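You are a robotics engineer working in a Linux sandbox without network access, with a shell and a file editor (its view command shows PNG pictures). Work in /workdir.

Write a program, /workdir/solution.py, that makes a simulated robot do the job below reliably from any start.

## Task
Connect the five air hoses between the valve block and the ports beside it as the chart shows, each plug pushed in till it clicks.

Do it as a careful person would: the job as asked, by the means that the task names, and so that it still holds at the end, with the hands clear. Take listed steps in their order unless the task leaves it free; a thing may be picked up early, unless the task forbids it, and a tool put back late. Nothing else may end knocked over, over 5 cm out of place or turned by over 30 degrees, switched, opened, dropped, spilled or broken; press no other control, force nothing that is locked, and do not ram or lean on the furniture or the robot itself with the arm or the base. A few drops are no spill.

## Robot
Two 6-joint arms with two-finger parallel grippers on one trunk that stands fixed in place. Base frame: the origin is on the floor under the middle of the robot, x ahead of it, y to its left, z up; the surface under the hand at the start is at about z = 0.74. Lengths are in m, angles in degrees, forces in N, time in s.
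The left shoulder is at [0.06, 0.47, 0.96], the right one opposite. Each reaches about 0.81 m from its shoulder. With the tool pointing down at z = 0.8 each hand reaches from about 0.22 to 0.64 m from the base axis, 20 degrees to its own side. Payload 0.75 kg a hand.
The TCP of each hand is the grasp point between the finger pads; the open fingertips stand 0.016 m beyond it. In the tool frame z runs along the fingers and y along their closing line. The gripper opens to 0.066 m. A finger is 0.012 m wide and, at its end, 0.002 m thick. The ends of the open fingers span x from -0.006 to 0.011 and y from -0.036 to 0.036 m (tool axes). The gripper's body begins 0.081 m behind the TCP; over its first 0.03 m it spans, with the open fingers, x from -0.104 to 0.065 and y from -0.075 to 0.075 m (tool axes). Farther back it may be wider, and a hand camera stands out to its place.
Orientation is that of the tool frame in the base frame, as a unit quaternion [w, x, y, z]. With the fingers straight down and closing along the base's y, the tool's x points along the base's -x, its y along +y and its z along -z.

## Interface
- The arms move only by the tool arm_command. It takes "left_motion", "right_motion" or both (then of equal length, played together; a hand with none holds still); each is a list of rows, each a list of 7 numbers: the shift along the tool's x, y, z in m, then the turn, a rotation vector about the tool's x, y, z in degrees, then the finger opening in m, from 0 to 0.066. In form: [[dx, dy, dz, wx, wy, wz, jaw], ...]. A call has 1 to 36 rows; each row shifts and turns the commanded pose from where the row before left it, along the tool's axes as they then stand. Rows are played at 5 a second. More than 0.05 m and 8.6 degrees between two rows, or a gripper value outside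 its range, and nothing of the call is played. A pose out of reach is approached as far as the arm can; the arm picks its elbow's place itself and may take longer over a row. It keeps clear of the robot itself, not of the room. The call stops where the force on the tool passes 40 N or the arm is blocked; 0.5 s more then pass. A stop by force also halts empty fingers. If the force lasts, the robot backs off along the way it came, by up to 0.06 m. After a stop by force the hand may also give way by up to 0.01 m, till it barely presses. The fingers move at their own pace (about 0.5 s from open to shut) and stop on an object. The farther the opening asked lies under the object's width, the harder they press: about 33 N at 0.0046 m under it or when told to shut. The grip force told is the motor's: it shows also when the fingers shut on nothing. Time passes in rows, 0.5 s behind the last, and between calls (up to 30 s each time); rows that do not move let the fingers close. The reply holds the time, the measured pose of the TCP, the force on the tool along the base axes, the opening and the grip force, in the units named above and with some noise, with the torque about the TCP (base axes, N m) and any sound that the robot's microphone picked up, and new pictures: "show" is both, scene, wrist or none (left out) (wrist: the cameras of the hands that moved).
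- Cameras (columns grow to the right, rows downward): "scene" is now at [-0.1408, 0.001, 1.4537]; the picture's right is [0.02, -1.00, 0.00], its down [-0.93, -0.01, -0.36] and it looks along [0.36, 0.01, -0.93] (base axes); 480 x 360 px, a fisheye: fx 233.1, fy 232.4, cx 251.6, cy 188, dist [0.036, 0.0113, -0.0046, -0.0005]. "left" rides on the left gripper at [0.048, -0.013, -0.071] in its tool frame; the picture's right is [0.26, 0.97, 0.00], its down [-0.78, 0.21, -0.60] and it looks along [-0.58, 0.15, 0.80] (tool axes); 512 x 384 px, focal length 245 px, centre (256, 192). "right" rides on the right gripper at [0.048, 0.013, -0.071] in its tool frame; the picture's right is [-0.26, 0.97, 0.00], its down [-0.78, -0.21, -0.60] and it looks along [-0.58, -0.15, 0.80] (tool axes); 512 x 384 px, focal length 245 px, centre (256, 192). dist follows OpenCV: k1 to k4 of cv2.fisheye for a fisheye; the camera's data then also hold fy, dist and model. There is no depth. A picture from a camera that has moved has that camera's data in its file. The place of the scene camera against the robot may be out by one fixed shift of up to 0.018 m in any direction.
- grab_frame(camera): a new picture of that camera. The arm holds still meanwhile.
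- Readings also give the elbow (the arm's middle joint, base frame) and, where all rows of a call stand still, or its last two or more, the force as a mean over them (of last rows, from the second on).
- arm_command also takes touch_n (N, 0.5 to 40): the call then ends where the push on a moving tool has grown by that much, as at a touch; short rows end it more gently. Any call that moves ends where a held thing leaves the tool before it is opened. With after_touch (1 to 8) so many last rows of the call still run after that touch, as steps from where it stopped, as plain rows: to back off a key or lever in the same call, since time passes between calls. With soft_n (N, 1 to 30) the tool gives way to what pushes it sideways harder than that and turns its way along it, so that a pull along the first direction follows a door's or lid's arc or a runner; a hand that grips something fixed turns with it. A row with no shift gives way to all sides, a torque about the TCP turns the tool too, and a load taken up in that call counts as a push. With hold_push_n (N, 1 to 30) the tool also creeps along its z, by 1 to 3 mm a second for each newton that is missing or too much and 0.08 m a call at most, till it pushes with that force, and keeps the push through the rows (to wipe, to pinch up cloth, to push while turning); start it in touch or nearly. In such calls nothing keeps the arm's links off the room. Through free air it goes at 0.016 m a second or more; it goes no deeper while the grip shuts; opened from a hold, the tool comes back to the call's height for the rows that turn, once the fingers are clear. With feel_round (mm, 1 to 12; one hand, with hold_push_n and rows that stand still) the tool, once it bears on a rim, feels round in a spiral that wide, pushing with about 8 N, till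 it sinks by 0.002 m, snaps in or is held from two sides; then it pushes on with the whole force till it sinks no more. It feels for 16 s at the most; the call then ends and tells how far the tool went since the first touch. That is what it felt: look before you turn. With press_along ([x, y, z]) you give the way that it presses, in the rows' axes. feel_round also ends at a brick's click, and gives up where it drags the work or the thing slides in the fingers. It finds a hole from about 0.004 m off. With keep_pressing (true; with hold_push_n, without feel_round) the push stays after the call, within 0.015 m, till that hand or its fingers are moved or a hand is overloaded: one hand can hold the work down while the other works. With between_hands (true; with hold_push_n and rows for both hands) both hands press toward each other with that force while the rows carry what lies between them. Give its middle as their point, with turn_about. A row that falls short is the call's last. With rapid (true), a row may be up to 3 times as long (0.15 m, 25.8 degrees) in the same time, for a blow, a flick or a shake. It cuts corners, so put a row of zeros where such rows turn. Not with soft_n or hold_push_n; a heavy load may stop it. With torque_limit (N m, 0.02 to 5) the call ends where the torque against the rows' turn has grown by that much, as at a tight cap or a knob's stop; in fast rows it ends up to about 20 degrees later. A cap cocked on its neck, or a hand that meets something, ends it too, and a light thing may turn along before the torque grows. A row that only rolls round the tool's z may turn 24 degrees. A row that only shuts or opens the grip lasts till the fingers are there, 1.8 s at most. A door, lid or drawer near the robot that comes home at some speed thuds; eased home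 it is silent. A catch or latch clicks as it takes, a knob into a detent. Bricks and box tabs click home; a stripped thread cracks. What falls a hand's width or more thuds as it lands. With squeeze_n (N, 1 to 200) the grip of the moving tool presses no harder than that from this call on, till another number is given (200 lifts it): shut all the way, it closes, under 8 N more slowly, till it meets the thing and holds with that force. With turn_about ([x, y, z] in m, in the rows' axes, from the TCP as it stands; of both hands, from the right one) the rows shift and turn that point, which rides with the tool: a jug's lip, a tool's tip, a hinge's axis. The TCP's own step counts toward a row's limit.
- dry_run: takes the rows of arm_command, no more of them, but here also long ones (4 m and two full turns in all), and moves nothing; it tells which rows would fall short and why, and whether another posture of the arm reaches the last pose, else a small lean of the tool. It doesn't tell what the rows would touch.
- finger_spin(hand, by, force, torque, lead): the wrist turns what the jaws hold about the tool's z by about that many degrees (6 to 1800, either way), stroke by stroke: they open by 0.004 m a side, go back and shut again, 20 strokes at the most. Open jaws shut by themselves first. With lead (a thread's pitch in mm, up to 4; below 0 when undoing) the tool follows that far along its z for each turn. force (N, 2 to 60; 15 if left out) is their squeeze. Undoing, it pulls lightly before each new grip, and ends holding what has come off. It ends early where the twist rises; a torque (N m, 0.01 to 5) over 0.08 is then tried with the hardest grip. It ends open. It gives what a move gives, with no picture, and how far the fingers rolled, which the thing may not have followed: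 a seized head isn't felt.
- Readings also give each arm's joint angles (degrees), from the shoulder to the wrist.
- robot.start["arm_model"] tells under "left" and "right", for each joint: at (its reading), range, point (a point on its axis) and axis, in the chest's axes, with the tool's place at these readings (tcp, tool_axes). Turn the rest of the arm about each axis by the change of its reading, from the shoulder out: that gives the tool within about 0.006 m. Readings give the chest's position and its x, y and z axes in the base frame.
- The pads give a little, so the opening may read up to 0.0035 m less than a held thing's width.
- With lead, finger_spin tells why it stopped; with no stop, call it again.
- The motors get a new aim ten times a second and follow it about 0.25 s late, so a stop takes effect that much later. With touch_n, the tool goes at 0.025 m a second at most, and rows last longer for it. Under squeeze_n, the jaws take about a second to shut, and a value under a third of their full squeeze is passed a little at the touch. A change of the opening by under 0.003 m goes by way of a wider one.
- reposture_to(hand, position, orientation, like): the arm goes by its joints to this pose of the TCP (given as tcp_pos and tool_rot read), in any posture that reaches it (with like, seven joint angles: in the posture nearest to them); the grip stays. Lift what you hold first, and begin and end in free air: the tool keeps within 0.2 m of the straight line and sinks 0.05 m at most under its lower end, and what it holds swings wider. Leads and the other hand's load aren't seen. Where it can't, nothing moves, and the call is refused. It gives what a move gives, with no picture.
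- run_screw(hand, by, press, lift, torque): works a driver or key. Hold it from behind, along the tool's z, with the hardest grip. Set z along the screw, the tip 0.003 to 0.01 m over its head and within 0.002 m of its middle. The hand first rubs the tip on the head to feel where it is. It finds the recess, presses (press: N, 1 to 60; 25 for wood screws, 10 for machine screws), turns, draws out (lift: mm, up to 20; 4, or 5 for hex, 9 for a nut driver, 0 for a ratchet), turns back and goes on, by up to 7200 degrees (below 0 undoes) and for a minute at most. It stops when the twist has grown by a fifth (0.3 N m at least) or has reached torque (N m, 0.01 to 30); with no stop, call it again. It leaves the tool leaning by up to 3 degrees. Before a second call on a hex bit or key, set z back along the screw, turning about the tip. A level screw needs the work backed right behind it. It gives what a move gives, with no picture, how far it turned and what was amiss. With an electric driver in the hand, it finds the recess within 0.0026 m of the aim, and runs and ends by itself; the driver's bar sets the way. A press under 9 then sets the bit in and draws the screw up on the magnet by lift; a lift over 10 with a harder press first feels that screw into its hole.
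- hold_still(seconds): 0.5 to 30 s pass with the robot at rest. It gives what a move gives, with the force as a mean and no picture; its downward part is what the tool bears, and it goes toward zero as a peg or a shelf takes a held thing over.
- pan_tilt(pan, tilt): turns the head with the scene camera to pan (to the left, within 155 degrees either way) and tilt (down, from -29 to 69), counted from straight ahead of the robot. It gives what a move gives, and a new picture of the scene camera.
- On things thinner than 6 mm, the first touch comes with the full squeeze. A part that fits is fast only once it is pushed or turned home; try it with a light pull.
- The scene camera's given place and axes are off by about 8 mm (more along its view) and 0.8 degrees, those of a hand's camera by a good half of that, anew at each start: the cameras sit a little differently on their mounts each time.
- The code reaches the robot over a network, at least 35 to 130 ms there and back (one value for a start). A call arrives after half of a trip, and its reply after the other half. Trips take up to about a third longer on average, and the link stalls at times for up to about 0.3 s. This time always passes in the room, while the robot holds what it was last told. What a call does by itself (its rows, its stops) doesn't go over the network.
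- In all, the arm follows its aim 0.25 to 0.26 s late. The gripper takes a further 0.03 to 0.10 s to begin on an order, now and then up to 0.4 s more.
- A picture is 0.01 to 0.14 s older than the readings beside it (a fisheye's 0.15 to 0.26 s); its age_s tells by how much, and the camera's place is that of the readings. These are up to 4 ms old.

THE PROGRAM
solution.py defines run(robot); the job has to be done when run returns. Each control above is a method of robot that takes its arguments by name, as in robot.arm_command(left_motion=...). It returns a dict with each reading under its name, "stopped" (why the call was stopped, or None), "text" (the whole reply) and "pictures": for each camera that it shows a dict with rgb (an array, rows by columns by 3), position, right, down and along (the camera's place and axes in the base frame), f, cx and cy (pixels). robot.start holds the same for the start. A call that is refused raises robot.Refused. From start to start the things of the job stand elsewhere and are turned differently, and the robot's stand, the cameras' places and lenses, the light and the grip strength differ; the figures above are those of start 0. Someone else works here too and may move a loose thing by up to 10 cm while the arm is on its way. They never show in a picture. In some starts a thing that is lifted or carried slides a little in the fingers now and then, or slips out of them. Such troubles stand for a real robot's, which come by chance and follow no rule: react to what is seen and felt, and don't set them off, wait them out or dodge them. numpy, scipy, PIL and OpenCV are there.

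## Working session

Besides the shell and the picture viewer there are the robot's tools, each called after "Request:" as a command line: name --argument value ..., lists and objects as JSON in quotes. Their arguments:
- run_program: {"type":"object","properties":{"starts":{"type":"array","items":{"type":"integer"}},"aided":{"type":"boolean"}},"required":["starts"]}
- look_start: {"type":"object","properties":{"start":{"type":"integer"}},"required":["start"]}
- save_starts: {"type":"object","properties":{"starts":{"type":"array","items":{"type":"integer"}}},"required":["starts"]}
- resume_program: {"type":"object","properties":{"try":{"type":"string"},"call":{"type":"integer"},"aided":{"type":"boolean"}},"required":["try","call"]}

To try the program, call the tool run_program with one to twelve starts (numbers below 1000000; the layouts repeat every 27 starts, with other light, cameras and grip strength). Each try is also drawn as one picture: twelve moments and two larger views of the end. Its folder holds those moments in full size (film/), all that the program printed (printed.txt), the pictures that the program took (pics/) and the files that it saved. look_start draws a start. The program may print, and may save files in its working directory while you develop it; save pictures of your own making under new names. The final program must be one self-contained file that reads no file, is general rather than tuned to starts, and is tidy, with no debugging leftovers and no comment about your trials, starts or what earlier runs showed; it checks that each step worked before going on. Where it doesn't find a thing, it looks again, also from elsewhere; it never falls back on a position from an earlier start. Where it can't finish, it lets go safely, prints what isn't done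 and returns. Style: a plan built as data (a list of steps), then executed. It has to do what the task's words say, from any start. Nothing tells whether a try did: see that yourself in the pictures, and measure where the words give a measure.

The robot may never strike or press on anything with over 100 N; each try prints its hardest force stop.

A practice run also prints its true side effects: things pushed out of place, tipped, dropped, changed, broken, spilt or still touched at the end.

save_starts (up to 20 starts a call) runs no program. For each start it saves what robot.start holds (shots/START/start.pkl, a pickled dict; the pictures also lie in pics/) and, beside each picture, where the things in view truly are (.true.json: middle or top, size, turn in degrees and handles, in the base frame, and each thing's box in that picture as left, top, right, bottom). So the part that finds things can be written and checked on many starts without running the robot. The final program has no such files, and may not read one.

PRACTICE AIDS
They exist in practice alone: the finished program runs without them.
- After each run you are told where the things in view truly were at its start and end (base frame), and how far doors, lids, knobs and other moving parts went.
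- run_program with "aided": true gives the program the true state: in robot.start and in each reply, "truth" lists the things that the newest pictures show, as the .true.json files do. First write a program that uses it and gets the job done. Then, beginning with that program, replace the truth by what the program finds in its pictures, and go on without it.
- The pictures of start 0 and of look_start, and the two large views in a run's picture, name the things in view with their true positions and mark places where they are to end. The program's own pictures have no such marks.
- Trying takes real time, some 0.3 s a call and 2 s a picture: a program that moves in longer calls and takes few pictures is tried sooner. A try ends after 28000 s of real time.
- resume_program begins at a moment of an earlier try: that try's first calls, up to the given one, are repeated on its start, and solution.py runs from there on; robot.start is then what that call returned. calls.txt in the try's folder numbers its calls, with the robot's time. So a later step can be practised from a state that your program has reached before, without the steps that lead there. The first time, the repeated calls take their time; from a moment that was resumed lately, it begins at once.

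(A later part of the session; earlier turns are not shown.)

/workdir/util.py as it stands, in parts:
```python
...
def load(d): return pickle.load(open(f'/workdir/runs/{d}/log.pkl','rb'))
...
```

```bash
cd /workdir && cat src/i_job.py
```

```text
# ---------------------------------------------------------------- the job

# Plugs that lie nearer than this to the faces would end up under the connected ones.
FRONT_ZONE = 0.07
CARRY_HEIGHT = TABLE + 0.072
# The way to a port: (gap before it, height over it) of the plug's tip at each look.
APPROACH = [(0.055, 0.033), (0.022, 0.008), (0.008, 0.0)]


class Job(Bench):
    """The handling of the plugs."""

    def __init__(self, robot):
        super().__init__(robot)
        self.troubles = (Stuck, robot.Refused)
        self.holder, self.held = None, None
        self.misses, self.chance = 0, np.random.default_rng(0)

    def mating(self, panel, port, held, roll, gap, rise=0.0):
        """The tool's pose that holds the plug's tip `gap` before a port."""
        return panel * Pose(port_place(port) - TIP + [-gap, 0, rise], turn(X * roll)) * held.inv()

    def best_roll(self, hand, port, held):
        """The cost and the roll of the easiest way to push a plug, held so, into a port."""
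        options = []
        for roll in (0, -10, 10, -20, 20, -30, 30):
            home, before = (self.mating(self.panel, port, held, roll, *at) for at in ((-0.013, 0), APPROACH[0]))
            ease, room = min(hand.ease(home), hand.ease(before) + 3), self.clearance(home, 0.024)
            if ease > 0 and room > 0:
                options.append((0.03 * abs(roll) + 0.3 * max(0, 7 - ease) + 300 * max(0, 0.004 - room), roll))
        return min(options, default=(np.inf, 0))

    def twists_hose(self, grasp, port, side):
        """Whether the wrist would have to turn the plug the wrong way round to face the port."""
        hand, roll = grasp.hand, self.best_roll(grasp.hand, port, grasp.held)[1]
        goal = self.mating(self.panel, port, grasp.held, roll, *APPROACH[0])
        path = np.linspace(hand.joints_for(goal), hand.joints_for(grasp.shut), 10)
        noses = np.array([(hand.pose_at(q) * grasp.held).R[:, 0] for q in path])
        heading = np.unwrap([heading_of(nose) for nose in noses], period=360)[-1]
        return not -100 < heading * side < 260 or np.abs(noses[:, 2]).max() > 0.7

    def grasps(self, plug, goal=None, like=None):
        """Ways to take a plug as (cost, fit for the goal, grasp), the best first. A goal is (port, side of its hose)."""
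        options = []
        styles = [(like.hand, like.flip, like.pitch)] if like else product(self.hands, (0, 180), (22, 32, 42, 10, 0, -12))
        for hand, flip, pitch in styles:
            onward = np.inf
            if goal and not flip and pitch > 15:
                onward = self.best_roll(hand, goal[0], Pose(SEAT, attitude(0, pitch).T))[0]
            for lean, jaw in product(like.lean + np.array([0, -3, 3]) if like else (0, -10, 10, -20, 20, -30, 30),
                                     (0.032, 0.027, 0.023)):
                grasp = Grasp(hand, plug, flip, pitch, lean, jaw)
                ease = min(hand.ease(grasp.open), hand.ease(grasp.open.shifted(grasp.up * 0.045)) + 2) + (3 if like else 0)
                room = self.clearance(grasp.open, jaw)
                if ease < 0 or room < -0.008:
                    continue
                cost = 0.06 * abs(lean) + 0.02 * abs(pitch - (22 if onward < np.inf else 5)) + 100 * (0.032 - jaw) + flip / 360
                cost += 0.25 * max(0, 7 - ease) + 400 * max(0, 0.004 - room) + 400 * max(0, -room)
                options.append([cost + (min(onward, 4) if goal else 0), onward < np.inf, grasp])
        for option in sorted(options, key=lambda option: option[0]):
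            if option[1]:
                if not self.twists_hose(option[2], *goal):
                    break
                option[:2] = option[0] + 4, False
        return sorted(options, key=lambda option: option[0])

    def choose_grasp(self, plug, goal=None, like=None):
        """The best grasp; after misses, one of the nearly best, so that the next try differs."""
        options = self.grasps(plug, goal, like)
        if not options:
            raise Stuck("no hand can get at the plug")
        return min(options, key=lambda option: option[0] + min(self.misses, 3) * self.chance.random())[1:]

    def pick(self, colour, plug, goal=None):
        """Takes hold of a plug and lifts it. Tells whether it is held well enough for the goal."""
        for _ in range(3):
            fit, grasp = self.choose_grasp(plug, goal)
            hand = grasp.hand
            view = self.travel(hand, grasp.open.shifted(grasp.up * 0.045), grasp.up, jaw=grasp.jaw + 0.01, look=True)
            before, plug = plug, self.spot(view, colour, plug)
            if np.linalg.norm(plug.p - before.p) < 0.015 and plug.R[:, 0] @ before.R[:, 0] > 0.96:
                break
        else:
            raise Stuck(f"the {colour} plug was not seen twice in the same place")
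        grasp = self.choose_grasp(plug, like=grasp)[1]
        above = grasp.open.shifted(grasp.up * 0.019)
        hand.go(above, jaw=grasp.jaw, pace=0.3)
        hand.settle(above, grasp.jaw / 6 - 0.0026, grasp.up)
        hand.go(grasp.open, pace=0.07, touch=12)
        if (hand.pose.p - grasp.open.p) @ grasp.up > 0.008:
            raise Stuck(f"something beside the {colour} plug is in the fingers' way")
        self.holder, self.held = hand, grasp.held
        hand.go(grasp.shut, jaw=0, rest=4, free=False)
        if not 0.011 < hand.opening < 0.0185:
            raise Stuck(f"the fingers did not close on the {colour} plug alone")
        view = hand.go(hand.pose.shifted(grasp.up * 0.03), pace=0.4, free=False, look=True)
        self.check_grip()
        held, met = track_held(view, colour, grasp.held, 0.008)
        if met < 0.4:
            return False
        self.held = held
        return fit and self.holds_well(goal[0])

    def check_grip(self):
        if self.holder.opening < 0.011:
            raise Stuck("the plug slipped out of the fingers")

    def holds_well(self, port):
        """Whether the plug sits deep enough between the pads, and so that the hand can bring it home."""
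        tip = self.held.inv()(finger_hull(0)[:4].mean(0))
        return tip[2] < -0.002 and abs(tip[0]) < 0.011 and self.best_roll(self.holder, port, self.held)[0] < np.inf

    def carry(self, pose, height, **options):
        """Brings the held plug to a tool pose, at a height and clear of the blocks."""
        hand, via = self.holder, []
        for end in (hand.pose, pose):
            x, y, _ = self.panel.inv()(end.p)
            via.append([*self.panel([min(x, -0.08), y, 0])[:2], max(height, end.p[2])])
        view = hand.go(pose, via, pace=0.6, **options)
        self.check_grip()
        return view

    def free_places(self, colour, plug):
        """Poses for a plug on the open table, the least crowded and nearest first."""
        here = self.panel.inv() * plug
        covered = np.any([cover for other, cover in self.cover.items() if other != colour], 0)
        space = ndi.distance_transform_edt(~covered) * CELL
        anchors = [port_place(port) - X * 0.06 for port, taken in self.taken.items() if taken == colour]
        heading, options = heading_of(here.R[:, 0]), []
        for x, y, swing in product(np.arange(-0.22, -0.09, 0.012), np.arange(-0.36, 0.34, 0.02), (0, 45, 90)):
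            pose = Pose([x, y, PLUG_RADIUS - PORT_HEIGHT], turn(Z * (heading - np.sign(heading) * swing)))
            if swing > abs(heading) or any(np.linalg.norm(pose.p - anchor) > 0.36 for anchor in anchors):
                continue
            index = np.rint((pose(np.outer([-0.025, -0.01, 0.005, 0.02], X)) - self.cells[0, 0]) / CELL).astype(int)
            crowding = np.maximum(0, 0.028 - space[index[:, 0], index[:, 1]]).mean()
            options.append((150 * crowding + 8 * abs(x - here.p[0]) + 15 * abs(y - here.p[1]) + swing / 30, self.panel * pose))
        return [pose for _, pose in sorted(options, key=lambda option: option[0])]

    def set_down(self, colour, goal=None):
        """Lays the held plug on a free place, from which it can be taken for the goal if there is one."""
        hand, held = self.holder, self.held
        plug, choice, tried = hand.pose * held, None, []
        for place in self.free_places(colour, plug):
            if any(np.linalg.norm(place.p - other.p) < 0.06 and place.R[:, 0] @ other.R[:, 0] > 0.9 for other in tried):
                continue
            tools = [place * Pose(Z * 0.004, turn(X * lean)) * held.inv() for lean in (0, -15, 15)]
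            tools = [tool for tool in tools if hand.ease(tool) > 0 and abs(hand.joints_for(tool)[5] - hand.q[5]) < 200]
            if not tools:
                continue
            tried.append(place)
            choice = choice or (place, tools[0])
            if not goal or any(fit and cost < 3 for cost, fit, _ in self.grasps(place, goal)[:1]):
                choice = place, tools[0]
                break
        if choice is None:
            raise Stuck("there is no free place for the plug")
        place, tool = choice
        near = np.linalg.norm(place.p - plug.p) < 0.13 and not self.taken
        self.carry(tool.shifted(Z * 0.025), TABLE + 0.04 if near else CARRY_HEIGHT)
        hand.go(tool, pace=0.1, touch=10)
        self.last_seen[colour] = self.last_seen[colour] + [place]
        self.release(Z * 0.04)

    def release(self, retreat):
        hand, self.holder = self.holder, None
        hand.grip(max(0.026, hand.opening + 0.007))
        return hand.go(hand.pose.shifted(retreat), pace=0.4, free=False, look=True)

    def aim_at(self, view, colour, port, panel):
        """Measures anew where the plug sits in the fingers and, past it, where the port is."""
        held, met = track_held(view, colour, self.held, 0.005)
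        if met > 0.35:
            self.held = held
        hide(view, view.tool * self.held, lathe(PROFILE, 8))
        for taken in self.taken:
            hide(view, panel * Pose(port_place(taken) - X * BODY[-1, 0]), lathe(PROFILE[:7], 8))
        seen, met = track_panel(view, panel, 0.005, [0.002] * 3 + [0.5] * 3, self.taken)
        return seen if met > 0.35 else panel

    def push_home(self, colour, port):
        """Brings the held plug to a port and pushes it in. Tells whether it clicked; if not, it is still held."""
        hand, panel = self.holder, self.panel
        roll = self.best_roll(hand, port, self.held)[1]

        def before(gap, rise=0.0):
            return self.mating(panel, port, self.held, roll, gap, rise)

        panel = self.aim_at(self.carry(before(*APPROACH[0]), CARRY_HEIGHT, look=True), colour, port, panel)
        for force in (15, 18, 22):
            for gap, rise in APPROACH[1:]:
                if not self.holds_well(port):
                    return False
                panel = self.aim_at(hand.go(before(gap, rise), pace=0.3, look=True), colour, port, panel)
            inward = panel.R[:, 0]
            hand.go(before(0.004))
            hand.settle(before(0.004), 0.0015, inward)
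            if hand.press(inward, force):
                return True
            depth = (panel.inv() * hand.pose * self.held)(TIP)[0]
            if depth > 0.004 and hand.press(inward, force + 6):
                return True
            held_fast = hand.go(hand.pose.shifted(inward * -0.018), pace=0.05, touch=14)
            self.check_grip()
            panel = self.aim_at(hand.look(), colour, port, panel)
            if held_fast and (panel.inv() * hand.pose * self.held)(TIP)[0] > 0.011:
                return True
        return False

    def connect_end(self, colour, ports):
        """Takes one loose plug of a hose to its port, or at least to a better place."""
        left, right = sorted(ports, key=lambda port: -port_place(port)[1])
        plugs = sorted(self.survey([colour])[colour], key=lambda plug: -plug.p[1])
        goals = [goal for goal in ((left, 1), (right, -1)) if goal[0] not in self.taken]
        if not plugs:
            raise Stuck(f"no loose {colour} plug is to be seen")
        if len(plugs) == 2:
            # The end goes first that draws the hose out, rather than bunching it up.
            end = int(np.argmax([np.linalg.norm(self.panel(port_place(port)) - other.p)
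                                 for (port, _), other in zip(goals, plugs[::-1])]))
            end = (end + self.misses // 3) % 2
            plug, goal = plugs[end], goals[end]
        else:
            plug, hose = plugs[0], self.cells[self.cover[colour]]
            goal = goals[-1 if (hose[:, 1] > self.panel.inv()(plug.p)[1]).sum() > len(hose) / 2 else 0]
        if self.pick(colour, plug, goal) and self.push_home(colour, goal[0]):
            up = (self.holder.pose * self.held).R[:, 2]
            self.taken[goal[0]], self.misses = colour, 0
            self.last_seen[colour].remove(plug)
            if not self.shows_seated(self.release(up * 0.035 - self.panel.R[:, 0] * 0.012), colour, goal[0]):
                self.check_port(goal[0])
        else:
            self.set_down(colour, goal)

    def check_port(self, port):
        """Looks at a connected port from up to three sides, and counts it as open if its plug is not home."""
        place = self.panel(port_place(port) + [-0.06, 0, 0.07])
        hand = self.hands[int(place[1] < 0)]
        for yaw in (-10, -35, 15):
            pose = Pose(place + Y * -0.001 * yaw * hand.side, attitude(yaw * hand.side, 30))
            if hand.ease(pose) > -4 and self.shows_seated(self.travel(hand, pose, jaw=WIDE, look=True), self.taken[port], port):
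                return
        del self.taken[port]

    def let_go(self):
        """Lays down what a hand may still hold, right where it is, and opens."""
        hand = self.holder
        if hand is None:
            return
        if hand.opening > 0.002 and hand.pose.p[2] > TABLE + 0.025:
            back = self.panel.R[:, 0] * min(0, -0.1 - self.panel.inv()(hand.pose.p)[0])
            for shift in (back, Z * (TABLE + 0.022 - hand.pose.p[2])):
                if hand.ease(hand.pose.shifted(shift)) > -8:
                    hand.go(hand.pose.shifted(shift), pace=0.15, touch=12)
        self.release(hand.pose.R[:, 2] * -0.03)

    def attempt(self, action, *arguments):
        """Runs an action; after trouble, leaves the hands empty for the next one."""
        try:
            action(*arguments)
            return True
        except self.troubles as trouble:
            print(f"  trouble: {trouble}")
            self.misses += 1
            if action != self.let_go:
                self.attempt(self.let_go)
            return False

    def draw_back(self, colour, plug):
        self.pick(colour, plug)
        self.set_down(colour)
        self.misses = 0

    def clear_front(self):
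        """Draws the plugs that lie close before the blocks out onto the open table."""
        for _ in range(5):
            near = [(colour, plug) for colour, plugs in self.survey(list(TINTS)).items() for plug in plugs
                    if self.panel.inv()(plug.p)[0] > -FRONT_ZONE]
            if not near:
                return
            for colour, plug in sorted(near, key=lambda item: item[1].p[0]):
                self.attempt(self.draw_back, colour, plug)
        raise Stuck("a plug may still lie close before the blocks")

    def connect(self, colour, *ports):
        self.misses = 0
        for _ in range(12):
            if self.loose_count(colour):
                self.attempt(self.connect_end, colour, ports)
        if self.loose_count(colour):
            raise Stuck(f"the {colour} hose is not connected")

    def check_ports(self):
        for port in PORT_NAMES:
            if port in self.taken:
                self.check_port(port)

    def withdraw(self):
        self.let_go()
        for hand in self.hands:
            self.park(hand)


# ---------------------------------------------------------------- the plan

CHART = [("white", "1", "SUCK"), ("blue", "2", "FOLD"), ("red", "3", "BACK"), ("yellow", "4", "EJECT"), ("green", "5", "BLOW")]


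def build_plan():
    """Steps as (action, arguments, whether the rest depends on it)."""
    connections = [("connect", line, False) for line in CHART]
    return [("find_panel", (), True), ("calibrate", ("right",), True), ("calibrate", ("left",), True),
            ("clear_front", (), False), *connections, ("check_ports", (), False), *connections]


def run(robot):
    job = Job(robot)
    for action, arguments, essential in build_plan():
        if not job.attempt(getattr(job, action), *arguments) and essential:
            break
    job.attempt(job.withdraw)
    for colour, *ports in CHART:
        missing = [port for port in ports if job.taken.get(port) != colour]
        print(f"{colour} hose: " + (f"NOT connected to port {' and '.join(missing)}" if missing else "connected"))
```

```bash
cd /workdir && cat lib.py util.py t_v.py | head -120; python - <<'E'
import pickle
L=pickle.load(open('runs/012_start0/log.pkl','rb'))
seen=set()
for i,(n,k,r) in enumerate(L):
    s=r.get('stopped')
    if s and s[:25] not in seen:
        seen.add(s[:25]); print(i,{a:b for a,b in k.items() if 'motion' not in a}); print(r['text'][:900]); print()
E
```

```text
import glob,sys
for _f in sorted(glob.glob('/workdir/src/*.py')): exec(compile(open(_f).read(),_f,'exec'))
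from util import grid,wr,load,txt,pickle
from base import q2m
def draw(view,sets,box=None,sc=3,gam=0.7,up=True):
    "sets: list of (points3d, colour)"
    im=(255*(np.asarray(view.data['rgb'])/255.)**gam).astype(np.uint8)
    x0,y0,x1,y1=box or (0,0,im.shape[1],im.shape[0])
    im=cv2.warpAffine(im,np.array([[sc,0,(0.5-x0)*sc-0.5],[0,sc,(0.5-y0)*sc-0.5]],float),(int((x1-x0)*sc),int((y1-y0)*sc)),flags=cv2.INTER_CUBIC)
    for P,c in sets:
        if len(P)==0: continue
        for u in (view.project(P)-[x0,y0]+0.5)*sc-0.5:
            if np.abs(u).max()<1e4: cv2.circle(im,(int(round(u[0])),int(round(u[1]))),1 if sc>1.6 else 0,c,-1)
    return np.ascontiguousarray(im[::-1,::-1]) if up else im
def around(view,p,r=50):
    u=np.rint(view.project(p)).astype(int); return (u[0]-r,u[1]-r,u[0]+r,u[1]+r)
def shape_step(items,get,set_,sig,eps=1e-7):
    "items: (view,outline,pose,expected,spread,pivot). One Gauss-Newton step on shared shape parameters."
    x=np.array(get(),float); n=len(x); H=np.diag(1/np.array(sig)**2.); g=np.zeros(n); rs=[]
    for view,outline,pose,expected,spread,pivot in items:
        pivot=pivot or expected; spread=np.array(spread,float)
        set_(x); P,N,T=outline(view,pose)
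        if len(P)<10: continue
        u=view.project(pose(P)); off,st=edge_peaks(view,u,N,T,3)
        w=st*np.exp(-0.5*(off/1.2)**2); miss=(w*off).sum(1)/(w.sum(1)+1e-9); w=w.max(1)
        J=[]
        try:
            for k in range(n):
                set_(x+np.eye(n)[k]*eps); J.append(((view.project(pose(outline(view,pose)[0]))-u)*N).sum(1)/eps)
        except ValueError: continue
        finally: set_(x)
        if np.abs(J).max()>1e5: continue
        loc=pivot.inv()*pose*expected.inv()*pivot; s=np.r_[loc.p,turn_of(loc.R)]
        for d in np.diag(spread):
            t=s+d*0.01; J.append(((view.project((pivot*Pose(t[:3],turn(t[3:]))*pivot.inv()*expected)(P))-u)*N).sum(1)*100)
        J=np.array(J); A=(J*w)@J.T; b=(J*w)@miss; A[n:,n:]+=np.eye(6); b[n:]-=s/spread
        S=A[:n,n:]@np.linalg.inv(A[n:,n:]); H+=A[:n,:n]-S@A[n:,:n]; g+=b[:n]-S@b[n:]; rs.append((np.sqrt((w*miss**2).sum()/w.sum()),w.mean()))
    x=x+np.linalg.solve(H,g); set_(x); print('n',len(rs),'rms,met',np.mean(rs,0),'x',(x*1000).round(2)); return x
import numpy as np, cv2, pickle, glob
from scipy.spatial.transform import Rotation as Rot
np.set_printoptions(precision=4, suppress=True, linewidth=160)
def axes(p): return np.array([p['right'],p['down'],p['along']])
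def proj(p,X):
    c=(np.asarray(X)-p['position'])@axes(p).T
    if 'dist' in p:
        r=np.hypot(c[...,0],c[...,1])+1e-12; th=np.arctan2(r,c[...,2]); k=p['dist']
        td=th*(1+k[0]*th**2+k[1]*th**4+k[2]*th**6+k[3]*th**8)
        return np.stack([p['cx']+p['f']*td*c[...,0]/r,p['cy']+p['fy']*td*c[...,1]/r],-1)
    z=np.maximum(c[...,2],1e-4)
    return np.stack([p['cx']+p['f']*c[...,0]/z,p['cy']+p['f']*c[...,1]/z],-1)
def ray(p,u):
    d=np.array([(u[0]-p['cx'])/p['f'],(u[1]-p['cy'])/p['f'],1])@axes(p); return d/np.linalg.norm(d)
def ortho(p,x0,x1,y0,y1,z,res):
    xs=np.arange(x1,x0,-res); ys=np.arange(y1,y0,-res)
    X=np.stack([*np.meshgrid(xs,ys,indexing='ij'),np.full((len(xs),len(ys)),z)],-1)
    u=proj(p,X).astype(np.float32)
    return cv2.remap(p['rgb'],u[...,0],u[...,1],cv2.INTER_CUBIC)
def grid(ims,cols):
    ims=list(ims)
    while len(ims)%cols: ims.append(ims[0]*0)
    return np.vstack([np.hstack(ims[i:i+cols]) for i in range(0,len(ims),cols)])
def wr(n,im): cv2.imwrite(f'/workdir/v/{n}.png',np.ascontiguousarray(im[...,::-1]) if im.ndim==3 else im)
def load(d): return pickle.load(open(f'/workdir/runs/{d}/log.pkl','rb'))
def txt(im,t,p=(4,14),c=(255,255,0),s=0.5):
    im=np.ascontiguousarray(im); cv2.putText(im,str(t),p,0,s,c,1,cv2.LINE_AA); return im
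from lib import *
def views(d):
    out=[]
    for r in pickle.load(open(f'/workdir/runs/{d}/views.pkl','rb')):
        v=View(r['data'])
        for k,x in r.items():
            if k=='data': continue
            setattr(v,k,Pose(x[1],x[2]) if isinstance(x,tuple) and len(x)==3 and isinstance(x[0],str) and x[0]=='Pose' else x)
        v.hidden=cv2.dilate(finger_mask(v,v.tool,v.opening),np.ones((5,5),np.uint8))
        out.append(v)
    return out
45 {'show': 'wrist'}
time: 151.2
left_tcp_pos: [0.3099, 0.3793, 0.9816]
left_tool_rot: [0.022, -0.006, 1.0, -0.008]
left_contact_force: [-1.1, 0.1, -0.4]
left_moment: [-0.08, -0.09, 0.01]
left_opening: 0.0262
left_grasp_force: 0.0
left_joint angles: [20.0, -17.2, 0.0, 123.2, -0.1, 71.3, 20.6]
left_elbow: [0.03, 0.481, 1.2641]
right_tcp_pos: [0.4603, -0.1265, 0.7793]
right_tool_rot: [-0.19, 0.795, -0.556, 0.149]
right_contact_force: [-3.1, -2.8, 1.0]
right_moment: [-0.09, 0.06, -0.11]
right_opening: 0.0
right_grasp_force: 25.7
right_joint angles: [45.5, 36.9, 0.0, 97.1, -32.6, 24.5, -37.3]
right_elbow: [0.2199, -0.308, 1.1641]
right joints allow a turn about the tool's z of: [210.0, -140.0]
chest position: [0.0001, 0.0001, 0.9601]
chest axes: [[1.0, 0.0, 0.0], [0.0, 1.0, 0.0], [0.0, 0.0, 1.0]]
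head pan, tilt: [0.9, 68.8]
stopped in row 4 (right hand): the held thing left the tool; the commanded pose is now th

148 {'hold_push_n': 15, 'feel_round': 5, 'press_along': [-0.9486337030896618, -0.001113782948140321, 0.31637455152072513], 'show': 'none'}
time: 454.4
left_tcp_pos: [0.4961, 0.0653, 0.7977]
left_tool_rot: [0.156, -0.002, 0.988, 0.009]
left_contact_force: [-1.5, 2.3, 1.8]
left_mean force: [-11.58, 8.42, 4.97]
left_moment: [-0.11, -0.14, -0.05]
left_opening: 0.0152
left_grasp_force: 33.0
left_joint angles: [47.5, 52.5, 0.0, 58.7, -16.3, 58.3, 55.0]
left_elbow: [0.2449, 0.268, 1.096]
right_tcp_pos: [0.3043, -0.3394, 0.9604]
right_tool_rot: [0.023, -0.092, 0.995, 0.022]
right_contact_force: [0.5, 1.5, 1.7]
right_mean force: [1.14, 0.65, -0.2]
right_moment: [-0.09, 0.09, -0.03]
right_opening: 0.066
right_grasp_force: 0.1
right_joint angles: [27.1, -14.2, 0.0, 124.8, 1.5, 66.0, 15.9]
right_elbow: [0.046, -0.4772, 1.2649]
left joints allow a turn about the tool's z of: [230.0, -120.0]
the left tool went since the first touch: [0.0067, -0.0005, 0.0003]
chest position: [0.0001, 0.0001, 0.9601]
chest axes: [[1.0, 0.0, 0.0], [0.0, 1.0

168 {'hold_push_n': 15, 'feel_round': 5, 'press_along': [-0.9553089482313949, -0.010450044491965406, 0.2954244573476299], 'show': 'none'}
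time: 495.7
left_tcp_pos: [0.3091, 0.3798, 0.981]
left_tool_rot: [0.024, -0.001, 1.0, -0.011]
left_contact_force: [0.1, 0.8, 0.3]
left_mean force: [0.74, -0.25, -0.2]
left_moment: [0.05, 0.08, 0.04]
left_opening: 0.0262
left_grasp_force: 0.1
left_joint angles: [19.7, -17.5, 0.0, 123.7, 0.4, 70.9, 19.6]
left_elbow: [0.0279, 0.4811, 1.264]
right_tcp_pos: [0.4823, -0.1944, 0.7946]
right_tool_rot: [0.141, -0.006, 0.99, -0.005]
right_contact_force: [-1.2, -1.4, 2.4]
right_mean force: [-9.6, -4.54, 3.12]
right_moment: [0.1, -0.04, -0.01]
right_opening: 0.0152
right_grasp_force: 32.7
right_joint angles: [37.1, 35.4, 0.0, 92.3, -15.5, 40.5, 47.1]
right_elbow: [0.237, -0.3359, 1.1699]
right joints allow a turn about the tool's z of: [120.0, -220.0]
the right tool went since the first touch: [0.0099, -0.0002, -0.0003]
chest position: [0.0001, 0.0001, 0.9601]
chest axes: [[1.0, 0.0, 0.0], [0.0, 1.0

368 {'touch_n': 12, 'show': 'none'}
time: 1016.1
left_tcp_pos: [0.3098, 0.3789, 0.9826]
left_tool_rot: [0.021, -0.002, 1.0, -0.006]
left_contact_force: [1.0, -0.6, -0.1]
left_moment: [0.02, 0.06, -0.04]
left_opening: 0.066
left_grasp_force: 0.0
left_joint angles: [20.2, -17.1, 0.0, 123.0, -0.2, 71.7, 20.3]
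left_elbow: [0.0299, 0.4811, 1.2639]
right_tcp_pos: [0.285, 0.0964, 0.7595]
right_tool_rot: [-0.123, 0.763, -0.617, -0.147]
right_contact_force: [-1.9, -0.7, 1.7]
right_moment: [0.03, -0.06, -0.01]
right_opening: 0.0323
right_grasp_force: 0.2
right_joint angles: [64.1, 55.4, 0.0, 61.7, 18.2, 46.5, -48.7]
right_elbow: [0.1831, -0.217, 1.081]
right joints allow a turn about the tool's z of: [220.0, -120.0]
chest position: [0.0001, 0.0001, 0.9601]
chest axes: [[1.0, 0.0, 0.0], [0.0, 1.0, 0.0], [0.0, 0.0, 1.0]]
head pan, tilt: [0.9, 68.8]
stopped in row 8 (right hand): the force on the tool changed by as much as was asked; t
```

```bash
cd /workdir && cat runs/012_start4/out.txt | cut -c1-200 | sed -n 1,400p | grep -v search_from
```

```text
  16  calibrate -> right n7 panel [ 0.5078 -0.0233  0.7831] -0.8 f243.7 mount[ 51.5  16.3 -75.4] faults[-0.5  0.3 -0.1  1.   1.7 -0.4  0.2] max[1.1 1.1 0.5 0.1 0.3 0.2]
  24  calibrate -> left n6 panel [ 0.5065 -0.0218  0.7822] -0.5 f244.4 mount[ 46.7 -15.4 -66.7] faults[ 1.9  0.3  0.3 -3.6 -1.7  3.4  0.1] max[0.6 0.9 0.3 0.2 0.2 0.2]
  30  pick (white <-55 85 8.0 h96 t-1>)
  30    choose_grasp -> (False G(l f0 p-12 l-10 j0.032 room4 ease17))
  31    spot -> <-55 85 9.5 h89 t-3> err[-3.  -1.  -1.4] -0 tilt90
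  31    choose_grasp -> (False G(l f0 p-12 l-10 j0.032 room4 ease18))
  33    go -> False off[-1.6  0.2  0.2] 0 F[-3.9  3.3  2.6] open0.032
  34    go ->  off[-0.1 -1.4  2.2] 0 F[-4.   4.9  4.3] open0.0153
  35  pick -> False held[ 1.1  0.1 12. ] p-15 met0.71 open0.0153 err[-3.2 -0.  -2.3] -1 tilt90
  35  set_down (white)
  37    go -> False off[-0.5  0.5  0.8] 0 F[-0.4  1.2  1.4] open0.0153
  39  set_down -> <-124 80 8.0 h89 t0>
  39  pick (blue <-51 33 8.0 h91 t1>)
  39    choose_grasp -> (False G(r f0 p10 l-20 j0.032 room17 ease9))
  trouble: the blue plug is no longer where it was seen
  41  let_go ()
  41  pick (red <-45 -209 7.3 h-64 t-0>)
  41    choose_grasp -> (False G(r f0 p42 l0 j0.032 room6 ease13))
  42    spot -> <-47 -204 10.9 h-66 t-1> err[-5.4 -0.8 -0. ] -1 tilt90
  42    choose_grasp -> (False G(r f0 p42 l3 j0.032 room6 ease14))
  44    go -> False off[-0.5  0.9  1.1] 0 F[-2.8 -2.8  2. ] open0.032
  45    go ->  off[-0.2  1.1  1.3] 0 F[-3.6 -4.   1.5] open0.0152
  46  pick -> False held[ 3.5  0.2 10.4] p41 met0.71 open0.0152 err[-5.3 -1.2 -0. ] -1 tilt90
  46  set_down (red)
  48    go -> False off[0.7 2.2 1.5] 1 F[0.4 1.2 1.8] open0.0152
  50  set_down -> <-160 -200 8.0 h-67 t0>
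  50  pick (blue <-36 336 7.3 h95 t-0>)
  50    choose_grasp -> (False G(l f0 p0 l0 j0.032 room4 ease28))
  52    spot -> <-37 335 9.6 h89 t-1> err[-0.4 -2.3 -1.3] -0 tilt90
  52    choose_grasp -> (False G(l f0 p0 l0 j0.032 room7 ease28))
  55    go -> False off[-1.8 -1.   0.3] 0 F[-0.9 -0.4  1.5] open0.0323
  56    go ->  off[-2.  -1.1 -0.7] 0 F[-3.8  0.9  0.7] open0.0152
  57  pick -> False held[ 1.9 -0.1  6.9] p-1 met0.75 open0.0152 err[-0.3 -1.9 -0.9] -0 tilt91
  57  set_down (blue)
  59    go -> False off[-1.3 -1.3 -0.2] 1 F[-3.1  0.5  2.7] open0.0152
  61  set_down -> <-112 320 8.0 h90 t0>
  67  pick (blue <-44 -133 7.4 h-101 t0>)
  67    choose_grasp -> (False G(r f0 p-12 l20 j0.032 room15 ease8))
  68    spot -> <-44 -132 6.2 h-95 t1> err[-4.3 -3.8 -4.6] -0 tilt90
  68    choose_grasp -> (False G(r f0 p-12 l17 j0.032 room7 ease14))
  70    ! None stopped in row 9 (right hand): the force on the tool changed by as much as was asked; the commanded pose now l 
  70    go -> True off[-3.3  0.4  3.6] 0 F[-2.  -2.6  3.5] open0.0321
  71    go ->  off[-0.4  1.9  5.5] 1 F[-6.4 -3.3 10.7] open0.0161
  72  pick -> False held[ 1.4 -0.  15.4] p-15 met0.57 open0.0161 err[-4.2 -3.3 -3.7] -1 tilt90
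  72  set_down (blue)
  74    go -> False off[ 0.7 -1.2  0.4] 0 F[-2.7 -3.   2.2] open0.0161
  76  set_down -> <-196 -140 8.0 h-95 t0>
  88  pick (white <-128 81 7.0 h88 t4> (1 1))
  88    choose_grasp -> (True G(l f0 p22 l-20 j0.032 room85 ease6))
  89    spot -> <-130 85 11.9 h90 t-4> err[-2.7 -0.7  1. ] -2 tilt90
  89    choose_grasp -> (False G(l f0 p22 l-17 j0.032 room83 ease8))
  91    go -> False off[ 2.8 -2.2  1.7] 1 F[-1.1  2.3  1.4] open0.032
  92    go ->  off[ 2.3 -2.1  3.8] 0 F[-1.5  0.5  6.9] open0.0154
  93  pick -> False held[ 3.3 -0.1 16.5] p18 met0.63 open0.0154 err[-2.6 -0.4 -0. ] -1 tilt91
  93  set_down (white (1 1))
  95    go -> False off[ 3.  -0.5  2.1] 1 F[-0.9  1.1  1.8] open0.0154
  97  set_down -> <-196 80 8.0 h92 t0>
 101  pick (white <-196 78 7.3 h99 t-1> (1 1))
 101    choose_grasp -> (True G(l f0 p22 l0 j0.032 room110 ease8))
 102    spot -> <-196 80 12.4 h102 t-2> err[-2.2  0.3  1.5] 1 tilt90
 102    choose_grasp -> (False G(l f0 p22 l0 j0.032 room107 ease8))
 107    go -> False off[ 2.4 -2.4  2.8] 1 F[-1.8  4.9  1.6] open0.032
 108    go ->  off[ 1.6 -1.9  2.7] 0 F[ 3.6 -7.3  1. ] open0.0152
 109  pick -> True held[ 1.1 -0.2 12.6] p18 met0.68 open0.0152 err[-2.   1.2  0.4] -1 tilt92
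 109  push_home (white 1)
 110    aim_at -> tip[-57.8   2.   30. ] d[0.6 0.4 0.2] met0.84 held[ 1.3 -0.3 12.4] p18 met0.63 open0.0152
 111    aim_at -> tip[-21.1  -0.5  10.8] d[ 0.3 -0.2  0.1] met0.75 held[ 1.  -0.2 12.8] p18 met0.73 open0.0152
 112    aim_at -> tip[-7.  -0.5  1.1] d[ 0.3 -0.2 -0. ] met0.79 held[ 1.1 -0.2 12.7] p18 met0.81 open0.0152
 114    ! snap stopped in row 6 (left hand): it sank and bears again, or is held from two sides; the commanded pose is now th 
 114    press -> True tip[14.2 -0.8  0.1] 6.1s F[-2.8  3.6  3.2]
 114  push_home -> True
 118  pick (white <-103 -305 7.7 h-83 t-0> (SUCK -1))
 118    choose_grasp -> (True G(r f0 p22 l0 j0.032 room32 ease31))
 119    spot -> <-105 -304 13.1 h-86 t-4> err[-5.8  0.2  2.1] -1 tilt90
 119    choose_grasp -> (False G(r f0 p22 l0 j0.032 room32 ease33))
 122    go -> False off[-0.5  0.  -2. ] 0 F[-1.2 -2.2  3.6] open0.032
 123    go ->  off[-0.3 -0.1 -1.8] 0 F[ 0.7  0.2 -0.2] open0.0152
 124  pick -> True held[1.8 0.2 8.1] p18 met0.7 open0.0152 err[-5.5 -0.9  0.8] -1 tilt91
 124  push_home (white SUCK)
 125    aim_at -> tip[-54.8  -0.3  30.8] d[ 0.9 -1.   0.1] met0.85 held[1.6 0.2 8.4] p18 met0.58 open0.0152
 126    aim_at -> tip[-20.2  -1.9   7.5] d[0.3 0.7 0.3] met0.8 held[1.8 0.2 8.1] p18 met0.65 open0.0152
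 127    aim_at -> tip[-7.5 -0.3 -0.4] d[ 0.  -0.1 -0.1] met0.77 held[1.6 0.2 8.4] p18 met0.75 open0.0152
 130    ! snap stopped in row 6 (right hand): it sank and bears again, or is held from two sides; the commanded pose is now t 
 130    press -> True tip[14.3  0.3  1.5] 4.3s F[0.7 1.1 5.4]
 130  push_home -> True
 136  pick (blue <-113 300 6.9 h92 t-0> (FOLD 1))
 136    choose_grasp -> (True G(l f0 p22 l0 j0.032 room32 ease27))
 138    spot -> <-113 300 10.7 h91 t-0> err[-1.3 -1.3 -0.1] 0 tilt90
 138    choose_grasp -> (False G(l f0 p22 l0 j0.032 room34 ease28))
 140    go -> False off[ 0.8 -1.7  1.9] 1 F[-0.8  1.1  2.4] open0.032
 141    go ->  off[ 0.9 -0.7  1.4] 0 F[-0.1 -1.3  2.2] open0.0153
 142  pick -> True held[ 1.6 -0.1 10.1] p20 met0.76 open0.0153 err[-0.6 -0.8 -0.6] -1 tilt92
 142  push_home (blue FOLD)
 143    aim_at -> tip[-58.4   0.8  33. ] d[ 1.3  0.1 -0.1] met0.85 held[ 1.6 -0.2 10.3] p20 met0.68 open0.0152
 144    aim_at -> tip[-24.1   0.7   8.1] d[-0.3 -0.4  0.5] met0.78 held[ 1.4 -0.1 10.5] p20 met0.66 open0.0152
 145    aim_at -> tip[-9.6  0.1 -0.7] d[ 0.4 -0.  -0.2] met0.76 held[ 1.7 -0.2 10.1] p20 met0.67 open0.0152
 147    ! None stopped in row 6 (left hand): it sank and bears again, or is held from two sides; the commanded pose is now th 
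 147    press -> False tip[12.8 -1.1 -0.7] 6.3s F[-1.5  0.4  3.9]
 148    ! snap stopped in row 6 (left hand): it sank and bears again, or is held from two sides; the commanded pose is now th 
 148    press -> True tip[14.6 -1.4 -1.2] 3.0s F[-1.8  1.6  5.8]
 148  push_home -> True
 152  pick (blue <-182 -127 7.3 h-115 t-0> (2 -1))
 152    choose_grasp -> (True G(r f0 p32 l-10 j0.032 room60 ease6))
 153    spot -> <-183 -127 11.6 h-109 t0> err[-4.  -1.   0.7] -1 tilt90
 153    choose_grasp -> (False G(r f0 p32 l-7 j0.032 room70 ease7))
 155    go -> False off[ 2.6 -1.6  2.4] 1 F[-2.8 -5.7  9.1] open0.0318
 156    go ->  off[ 3.8 -1.7  2.2] 1 F[-3.3 -6.4  9.5] open0.0153
 157    go ->  off[ -2.8  -2.3 -10.3] 1 F[ 1.2  2.3 -4.9] open0.0153
 157  pick -> False held[ 5.1  0.2 11.6] p34 met0.75 open0.0153 err[-4.5 -1.6 -0.1] -1 tilt89
 157  set_down (blue (2 -1))
 159    go -> False off[-0.3 -2.1 -1.1] 1 F[-1.8 -5.7  2. ] open0.0153
 161    go ->  off[-1.6 -5.2 -9.9] 1 F[ 3.2  6.7 -3.1] open0.0263
 161  set_down -> <-196 -60 8.0 h-65 t0>
 162  go ->  off[ -3.4  -0.8 -12.3] 1 F[ 0.3  1.9 -1.9] open0.066 q[62. 34. 63. -1. 83. 52.] want[62. 33. 62. -1. 83. 52.]
 163  pick (blue <-206 -102 6.4 h-103 t2> (2 -1))
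 163    choose_grasp -> (True G(l f0 p42 l0 j0.032 room106 ease7))
 165    go ->  off[-2.1  6.5 -4.9] 1 F[-2.7  4.4  1.7] open0.0422
 165    spot -> <-207 -99 11.0 h-106 t-0> err[-3.7  2.3  0.1] 0 tilt90
 165    choose_grasp -> (False G(l f0 p42 l0 j0.032 room103 ease7))
 166    go ->  off[-1.5  4.6 -5.4] 1 F[-3.   3.5  1. ] open0.0322
 169    go -> False off[2.8 1.4 0.1] 1 F[-3.3  6.8  5.7] open0.0324
 170    go ->  off[4.5 0.9 0.2] 1 F[ 3.5 -6.9  1.9] open0.0153
 171    go ->  off[-2.4  5.  -9.8] 1 F[ 3.7 -6.  -4.3] open0.0153
 171  pick -> True held[ 1.9 -0.3  9.6] p41 met0.76 open0.0153 err[-3.5  2.4 -0.7] -0 tilt89
 171  push_home (blue 2)
 173    aim_at -> tip[-54.8   4.2  31.6] d[0.8 1.  0. ] met0.83 held[ 1.8 -0.3  9.8] p41 met0.7 open0.0152
 174    aim_at -> tip[-21.    2.    5.5] d[ 0.  -0.1  0.2] met0.77 held[ 1.8 -0.3  9.8] p41 met0.7 open0.0152
 175    aim_at -> tip[-7.4  2.9  0.1] d[ 0.2 -0.4  0.2] met0.76 held[ 1.9 -0.3  9.6] p41 met0.71 open0.0152
 178    ! None stopped in row 6 (left hand): it sank and bears again, or is held from two sides; the commanded pose is now th 
 178    press -> False tip[ 7.7 -0.2 -2.3] 4.1s F[-1.6  1.2  2.1]
 179    ! snap stopped in row 6 (left hand): it sank and bears again, or is held from two sides; the commanded pose is now th 
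 179    press -> True tip[14.2 -0.5 -0.5] 12.3s F[-2.4  2.7  2.8]
 179  push_home -> True
 184  pick (red <-85 248 7.0 h85 t1> (BACK 1))
 184    choose_grasp -> (True G(l f0 p22 l0 j0.032 room9 ease20))
 186    go ->  off[ 4.5 -6.3  3.7] 1 F[-3.2  2.4  0.4] open0.042
 186    spot -> <-85 248 10.5 h80 t-0> err[-1.2 -1.7 -0.3] 0 tilt90
 186    choose_grasp -> (False G(l f0 p22 l0 j0.032 room11 ease22))
 189    go -> False off[-0.2 -1.4  0.8] 0 F[ 0.8 -1.3  1.4] open0.032
 190    go ->  off[-0.3 -1.3  0.6] 0 F[ 0.6 -1.1 -0.3] open0.0152
 191  pick -> True held[ 1.7 -0.2  9.4] p21 met0.72 open0.0152 err[-1.3 -1.2 -1. ] -1 tilt91
 191  push_home (red BACK)
 192    aim_at -> tip[-55.3  -1.3  34.6] d[0.9 0.6 0. ] met0.86 held[ 1.4 -0.2  9.6] p21 met0.71 open0.0152
 193    aim_at -> tip[-20.2  -2.7  12.1] d[ 0.2 -0.2  0.2] met0.8 held[ 1.5 -0.2  9.7] p21 met0.67 open0.0152
 194    aim_at -> tip[-8.  -0.9  2.9] d[ 0.  -0.2  0.2] met0.74 held[ 1.5 -0.2  9.5] p21 met0.76 open0.0152
 196    ! snap stopped in row 6 (left hand): it sank and bears again, or is held from two sides; the commanded pose is now th 
 196    press -> True tip[14.1 -0.6  0.8] 7.4s F[-2.1  1.2 -0.6]
 196  push_home -> True
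 200  pick (red <-167 -187 7.5 h-81 t1> (3 -1))
 200    choose_grasp -> (True G(r f0 p32 l0 j0.032 room71 ease19))
 201    spot -> <-167 -187 10.9 h-86 t-0> err[-5.5 -1.9  0.1] -1 tilt90
 201    choose_grasp -> (False G(r f0 p32 l0 j0.032 room69 ease17))
 206    go -> False off[ 1.4 -0.6  1.6] 0 F[ 0.1 -0.6  1.5] open0.032
 207    go ->  off[ 1.5 -0.3  1.2] 0 F[-3.3 -3.5  3.2] open0.0152
 208  pick -> True held[4.4 0.1 8.6] p32 met0.77 open0.0152 err[-5.3 -1.2  0.1] -1 tilt91
 208  push_home (red 3)
 209    aim_at -> tip[-55.7  -0.5  34.1] d[ 0.1 -0.9 -0.6] met0.71 held[4.7 0.2 8.1] p32 met0.67 open0.0152
 210    aim_at -> tip[-21.2  -0.2   8.4] d[0.6 0.1 0.6] met0.75 held[4.6 0.3 8.1] p31 met0.66 open0.0152
 211    aim_at -> tip[-6.4  0.  -0.5] d[-0.3  0.4 -0.1] met0.76 held[4.5 0.2 8.3] p31 met0.67 open0.0152
 214    press -> False tip[ 1.1  3.3 -1.2] 17.9s F[-10.7  -1.3  -0.6]
 215    ! None stopped in row 8 (right hand): the force on the tool changed by as much as was asked; the commanded pose now l 
 215    go -> True off[17.3 -4.1  1.1] 1 F[-0.9  0.6  0.8] open0.0152 q[ 55.  54.  60. -32.  51.  69.] want[ 56.  52.  63. -32.  50.  70.]
 216    aim_at -> tip[-0.6 -0.8  3.3] d[-0.1  0.4  0.1] met0.76 held[5.3 0.1 8.2] p24 met0.63 open0.0152
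 217    aim_at -> tip[-21.7  -4.4   5.9] d[ 0.1 -0.2 -0.1] met0.74 held[5.1 0.  8.5] p23 met0.66 open0.0152
 218    go ->  off[ 1.3 -1.6 11.4] 1 F[-5.3 -6.8  1.3] open0.0152
 218    aim_at -> tip[-6.8 -1.7 11.8] d[-0.2  0.1 -0.2] met0.73 held[5.4 0.1 8.1] p24 met0.66 open0.0152
 219    go ->  off[-0.1  0.7  9.6] 1 F[-5.6 -7.7  0.7] open0.0152
 220    go ->  off[0.5 0.9 7.5] 1 F[-0.5 -0.1  1.2] open0.0152
 224    ! None stopped in row 6 (right hand): the arm was blocked; the commanded pose is now the measured one 1
 224    press -> False tip[-0.  11.1  0.4] 15.8s F[ 3.3  4.  -0.2]
 225    go -> False off[ 1.1 -4.1 -5.7] 1 F[ 6.4  8.7 -2.9] open0.0152
 226    aim_at -> tip[-18.2   6.8  -3.5] d[0.4 0.  0.2] met0.8 held[6.  0.  8.1] p20 met0.69 open0.0152
 227    aim_at -> tip[-21.8  -3.3   2.2] d[ 0.3 -0.2  0. ] met0.77 held[5.9 0.  8.1] p20 met0.7 open0.0152
 228    aim_at -> tip[-7.4  0.4  4. ] d[-0.4  0.2 -0.2] met0.72 held[6.1 0.1 7.8] p19 met0.73 open0.0152
 231    ! snap stopped in row 6 (right hand): the force on the tool passed its limit at 40 N (the readings are from after the 2, the hardest at 40 N
 231    press -> True tip[14.7  1.4 -0.5] 4.9s F[5.2 7.2 5.2]
 231  push_home -> True
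 237  pick (yellow <-235 -150 7.3 h-92 t-0> (EJECT -1))
 237    choose_grasp -> (True G(r f0 p22 l0 j0.032 room128 ease9))
 238    spot -> <-234 -151 11.1 h-91 t0> err[-5.2 -1.9  0.3] -0 tilt90
 238    choose_grasp -> (False G(r f0 p22 l0 j0.032 room129 ease10))
 240    go -> False off[1.6 0.9 0. ] 0 F[-2.6 -3.3  1.8] open0.032
 241    go ->  off[1.2 0.8 0. ] 0 F[ 2.6  5.6 -0.1] open0.0153
 242  pick -> True held[2.3 0.1 8.1] p21 met0.7 open0.0152 err[-4.9 -2.   0.1] -1 tilt91
 242  push_home (yellow EJECT)
 243    aim_at -> tip[-57.3  -0.2  31. ] d[ 1.3 -0.4  0.5] met0.74 held[ 2.  -0.   8.6] p21 met0.64 open0.0152
 244    aim_at -> tip[-24.9   1.5   4.9] d[1.1 0.2 0.2] met0.72 held[2.1 0.  8.4] p21 met0.61 open0.0152
 245    aim_at -> tip[-9.3  2.2 -2. ] d[-0.   0.2  0.1] met0.69 held[2.1 0.1 8.5] p21 met0.62 open0.0152
 252    ! None stopped in row 6 (right hand): it sank and bears again, or is held from two sides; the commanded pose is now t 2, the hardest at 40 N
 252    press -> False tip[12.5  0.7  0. ] 13.0s F[-3.  -1.2  4.5]
 253    ! snap stopped in row 6 (right hand): it sank and bears again, or is held from two sides; the commanded pose is now t 2, the hardest at 40 N
 253    press -> True tip[16.5  1.3 -1.3] 5.4s F[-1.9  0.9  6.8]
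 253  push_home -> True
 258  pick (yellow <-232 54 8.9 h102 t0> (4 1))
 258    choose_grasp -> (True G(r f0 p22 l0 j0.032 room106 ease19))
 260    go ->  off[-5.4 -3.3 -5. ] 1 F[-3.7 -5.1  1.1] open0.0422
 260    spot -> <-233 52 10.9 h99 t-4> err[-3.9 -2.  -0.1] -3 tilt90
 260    choose_grasp -> (False G(r f0 p22 l0 j0.032 room111 ease19))
 261    go ->  off[ 0.4 -6.5 -6.3] 2 F[-3.  -5.2  1.2] open0.0322
 265    go -> False off[-0.3 -3.4 -0.7] 1 F[-1.4 -1.5  7.8] open0.0324
 266    ! None stopped in row 2 (right hand): the force on the tool passed its limit at 40 N (the readings are from after the 3, the hardest at 40 N
  trouble: the right arm was stopped in row 2 (right hand): the force on the tool passed its limit at 40 N (the readings are from after the stop); the commanded pose is now the measured one
 266  let_go ()
 269  pick (yellow <-238 51 7.5 h104 t-1> (4 1))
 269    choose_grasp -> (True G(r f0 p22 l10 j0.032 room97 ease16))
 270    spot -> <-238 51 11.9 h103 t-4> err[-4.2 -2.   0.9] -1 tilt90
 270    choose_grasp -> (False G(r f0 p22 l7 j0.032 room104 ease17))
 272    go -> False off[-0.6  0.4  0.8] 1 F[ 0.2 -0.1  1.6] open0.032
 273    go ->  off[-0.7  0.4  1.6] 0 F[1.  2.7 0.5] open0.0153
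 274  pick -> True held[ 4.3  0.  11.7] p18 met0.66 open0.0153 err[-3.8 -1.  -0.7] -1 tilt90
 274  push_home (yellow 4)
 275    aim_at -> tip[-53.3   1.   35. ] d[ 0.2 -1.1 -0.4] met0.73 held[ 4.2 -0.2 12.2] p17 met0.64 open0.0153
 276    aim_at -> tip[-24.1   0.1   7.8] d[0.1 0.5 0.3] met0.71 held[ 4.5 -0.1 11.8] p18 met0.63 open0.0153
 277    aim_at -> tip[-8.1  1.1  1.8] d[0.4 0.2 0.2] met0.72 held[ 4.5 -0.  11.7] p18 met0.68 open0.0153
 280    ! snap stopped in row 6 (right hand): it sank and bears again, or is held from two sides; the commanded pose is now t 3, the hardest at 40 N
 280    press -> True tip[14.4  0.9 -2. ] 7.4s F[-1.   0.7  2.5]
 280  push_home -> True
 291  pick (green <-124 -165 8.1 h-86 t-0> (BLOW -1))
 291    choose_grasp -> (True G(r f0 p22 l0 j0.032 room42 ease20))
 292    spot -> <-127 -168 11.0 h-83 t-0> err[-5.3 -1.3  0.1] -0 tilt90
 292    choose_grasp -> (False G(r f0 p22 l0 j0.032 room47 ease22))
 296    go -> False off[ 1.2 -0.5  1.4] 0 F[ 0.4 -0.1  1.8] open0.032
 297    go ->  off[ 1.1 -0.5  1.1] 1 F[ 0.2 -2.3  3. ] open0.0153
 298  pick -> True held[4.3 0.1 9.5] p20 met0.64 open0.0153 err[-5.4 -2.5 -1. ] -1 tilt92
 298  push_home (green BLOW)
 299    aim_at -> tip[-58.4   2.2  29.8] d[ 1.5 -0.8  0.2] met0.75 held[4.4 0.1 9.3] p21 met0.69 open0.0153
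 300    aim_at -> tip[-23.6   0.8   7.5] d[0.6 0.2 0.1] met0.81 held[4.  0.  9.9] p20 met0.66 open0.0153
 301    aim_at -> tip[-9.3  0.9 -0.5] d[0.2 0.  0.1] met0.82 held[ 3.9 -0.  10. ] p20 met0.66 open0.0153
 305    ! snap stopped in row 6 (right hand): it sank and bears again, or is held from two sides; the commanded pose is now t 3, the hardest at 40 N
 305    press -> True tip[15.6 -0.1  0.2] 6.6s F[-2.5 -0.4  3.3]
 305  push_home -> True
 310  pick (green <-172 158 6.7 h103 t-0> (5 1))
 310    choose_grasp -> (True G(r f0 p32 l-20 j0.032 room77 ease7))
 312    go ->  off[-4.  -3.9 -4.6] 1 F[-3.  -6.3  1.5] open0.0422
 312    spot -> <-174 155 9.4 h97 t-1> err[-3.4 -2.2 -1.5] -0 tilt90
 312    choose_grasp -> (False G(r f0 p32 l-17 j0.032 room80 ease7))
 313    go ->  off[-3.6 -3.1 -5.6] 1 F[-3.  -7.5  0.7] open0.0322
 317    ! None stopped in row 9 (right hand): the force on the tool changed by as much as was asked; the commanded pose now l 3, the hardest at 40 N
 317    go -> True off[-2.4 -0.3  0.4] 0 F[ 0.1 -0.5 -0.2] open0.0322
 318    go ->  off[-1.9  2.7  2.8] 1 F[-3.5 -6.6  3.9] open0.0159
 319    go ->  off[ -2.2  -5.  -13.1] 2 F[ 4.5  7.3 -3.8] open0.0159 q[ 66.  54.  65.   6.  26. -40.] want[ 66.  53.  64.   7.  25. -41.]
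 319  pick -> False held[ 5.9  0.3 13.6] p31 met0.51 open0.0159 err[-2.9 -2.1 -2.2] -1 tilt90
 319  set_down (green (5 1))
 321    go -> False off[-4.3 -0.2 -0.8] 1 F[0.5 0.9 1.8] open0.0159
 323    go ->  off[-2.4 -1.6 -7.9] 1 F[ 4.9  6.8 -4.5] open0.0259
 323  set_down -> <-160 80 8.0 h98 t0>
 325  pick (green <-165 86 7.1 h83 t1> (5 1))
 325    choose_grasp -> (True G(r f0 p22 l0 j0.032 room60 ease11))
 327    spot -> <-166 85 9.6 h78 t-1> err[-4.  -1.3 -1.3] -1 tilt90
 327    choose_grasp -> (False G(r f0 p22 l0 j0.032 room68 ease11))
 329    go -> False off[-0.8 -0.5  0.6] 1 F[0.2 0.7 1.6] open0.0319
 330    go ->  off[-0.8 -0.5  0.3] 1 F[0.5 0.9 2.8] open0.0152
 331    go ->  off[ -1.2  -2.8 -11.4] 1 F[ 0.6 -0.1 -4.5] open0.0152
 331  pick -> True held[3.2 0.2 8.5] p21 met0.69 open0.0152 err[-3.3 -1.3 -0.7] -1 tilt88
 331  push_home (green 5)
 332    aim_at -> tip[-57.8   0.8  26.8] d[ 0.3 -0.9  0.2] met0.76 held[3.  0.1 9. ] p21 met0.68 open0.0152
 333    aim_at -> tip[-24.4   0.6  10.5] d[ 0.4  0.1 -0.2] met0.8 held[3.1 0.1 8.8] p21 met0.64 open0.0152
 334    aim_at -> tip[-9.3  1.   0.3] d[ 0.5  0.3 -0. ] met0.77 held[3.  0.1 8.9] p21 met0.62 open0.0152
 336    ! snap stopped in row 6 (right hand): it sank and bears again, or is held from two sides; the commanded pose is now t 3, the hardest at 40 N
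 336    press -> True tip[14.2  0.5  0.1] 5.1s F[-0.9  0.3  3.2]
 336  push_home -> True
 338  go ->  off[-1.4 -1.  -8.1] 1 F[ 5.8  4.4 -2. ] open0.0262
 338  check_ports ()
 350  let_go ()
white hose: connected
blue hose: connected
red hose: connected
yellow hose: connected
green hose: connected
real 851 cpu 90
```

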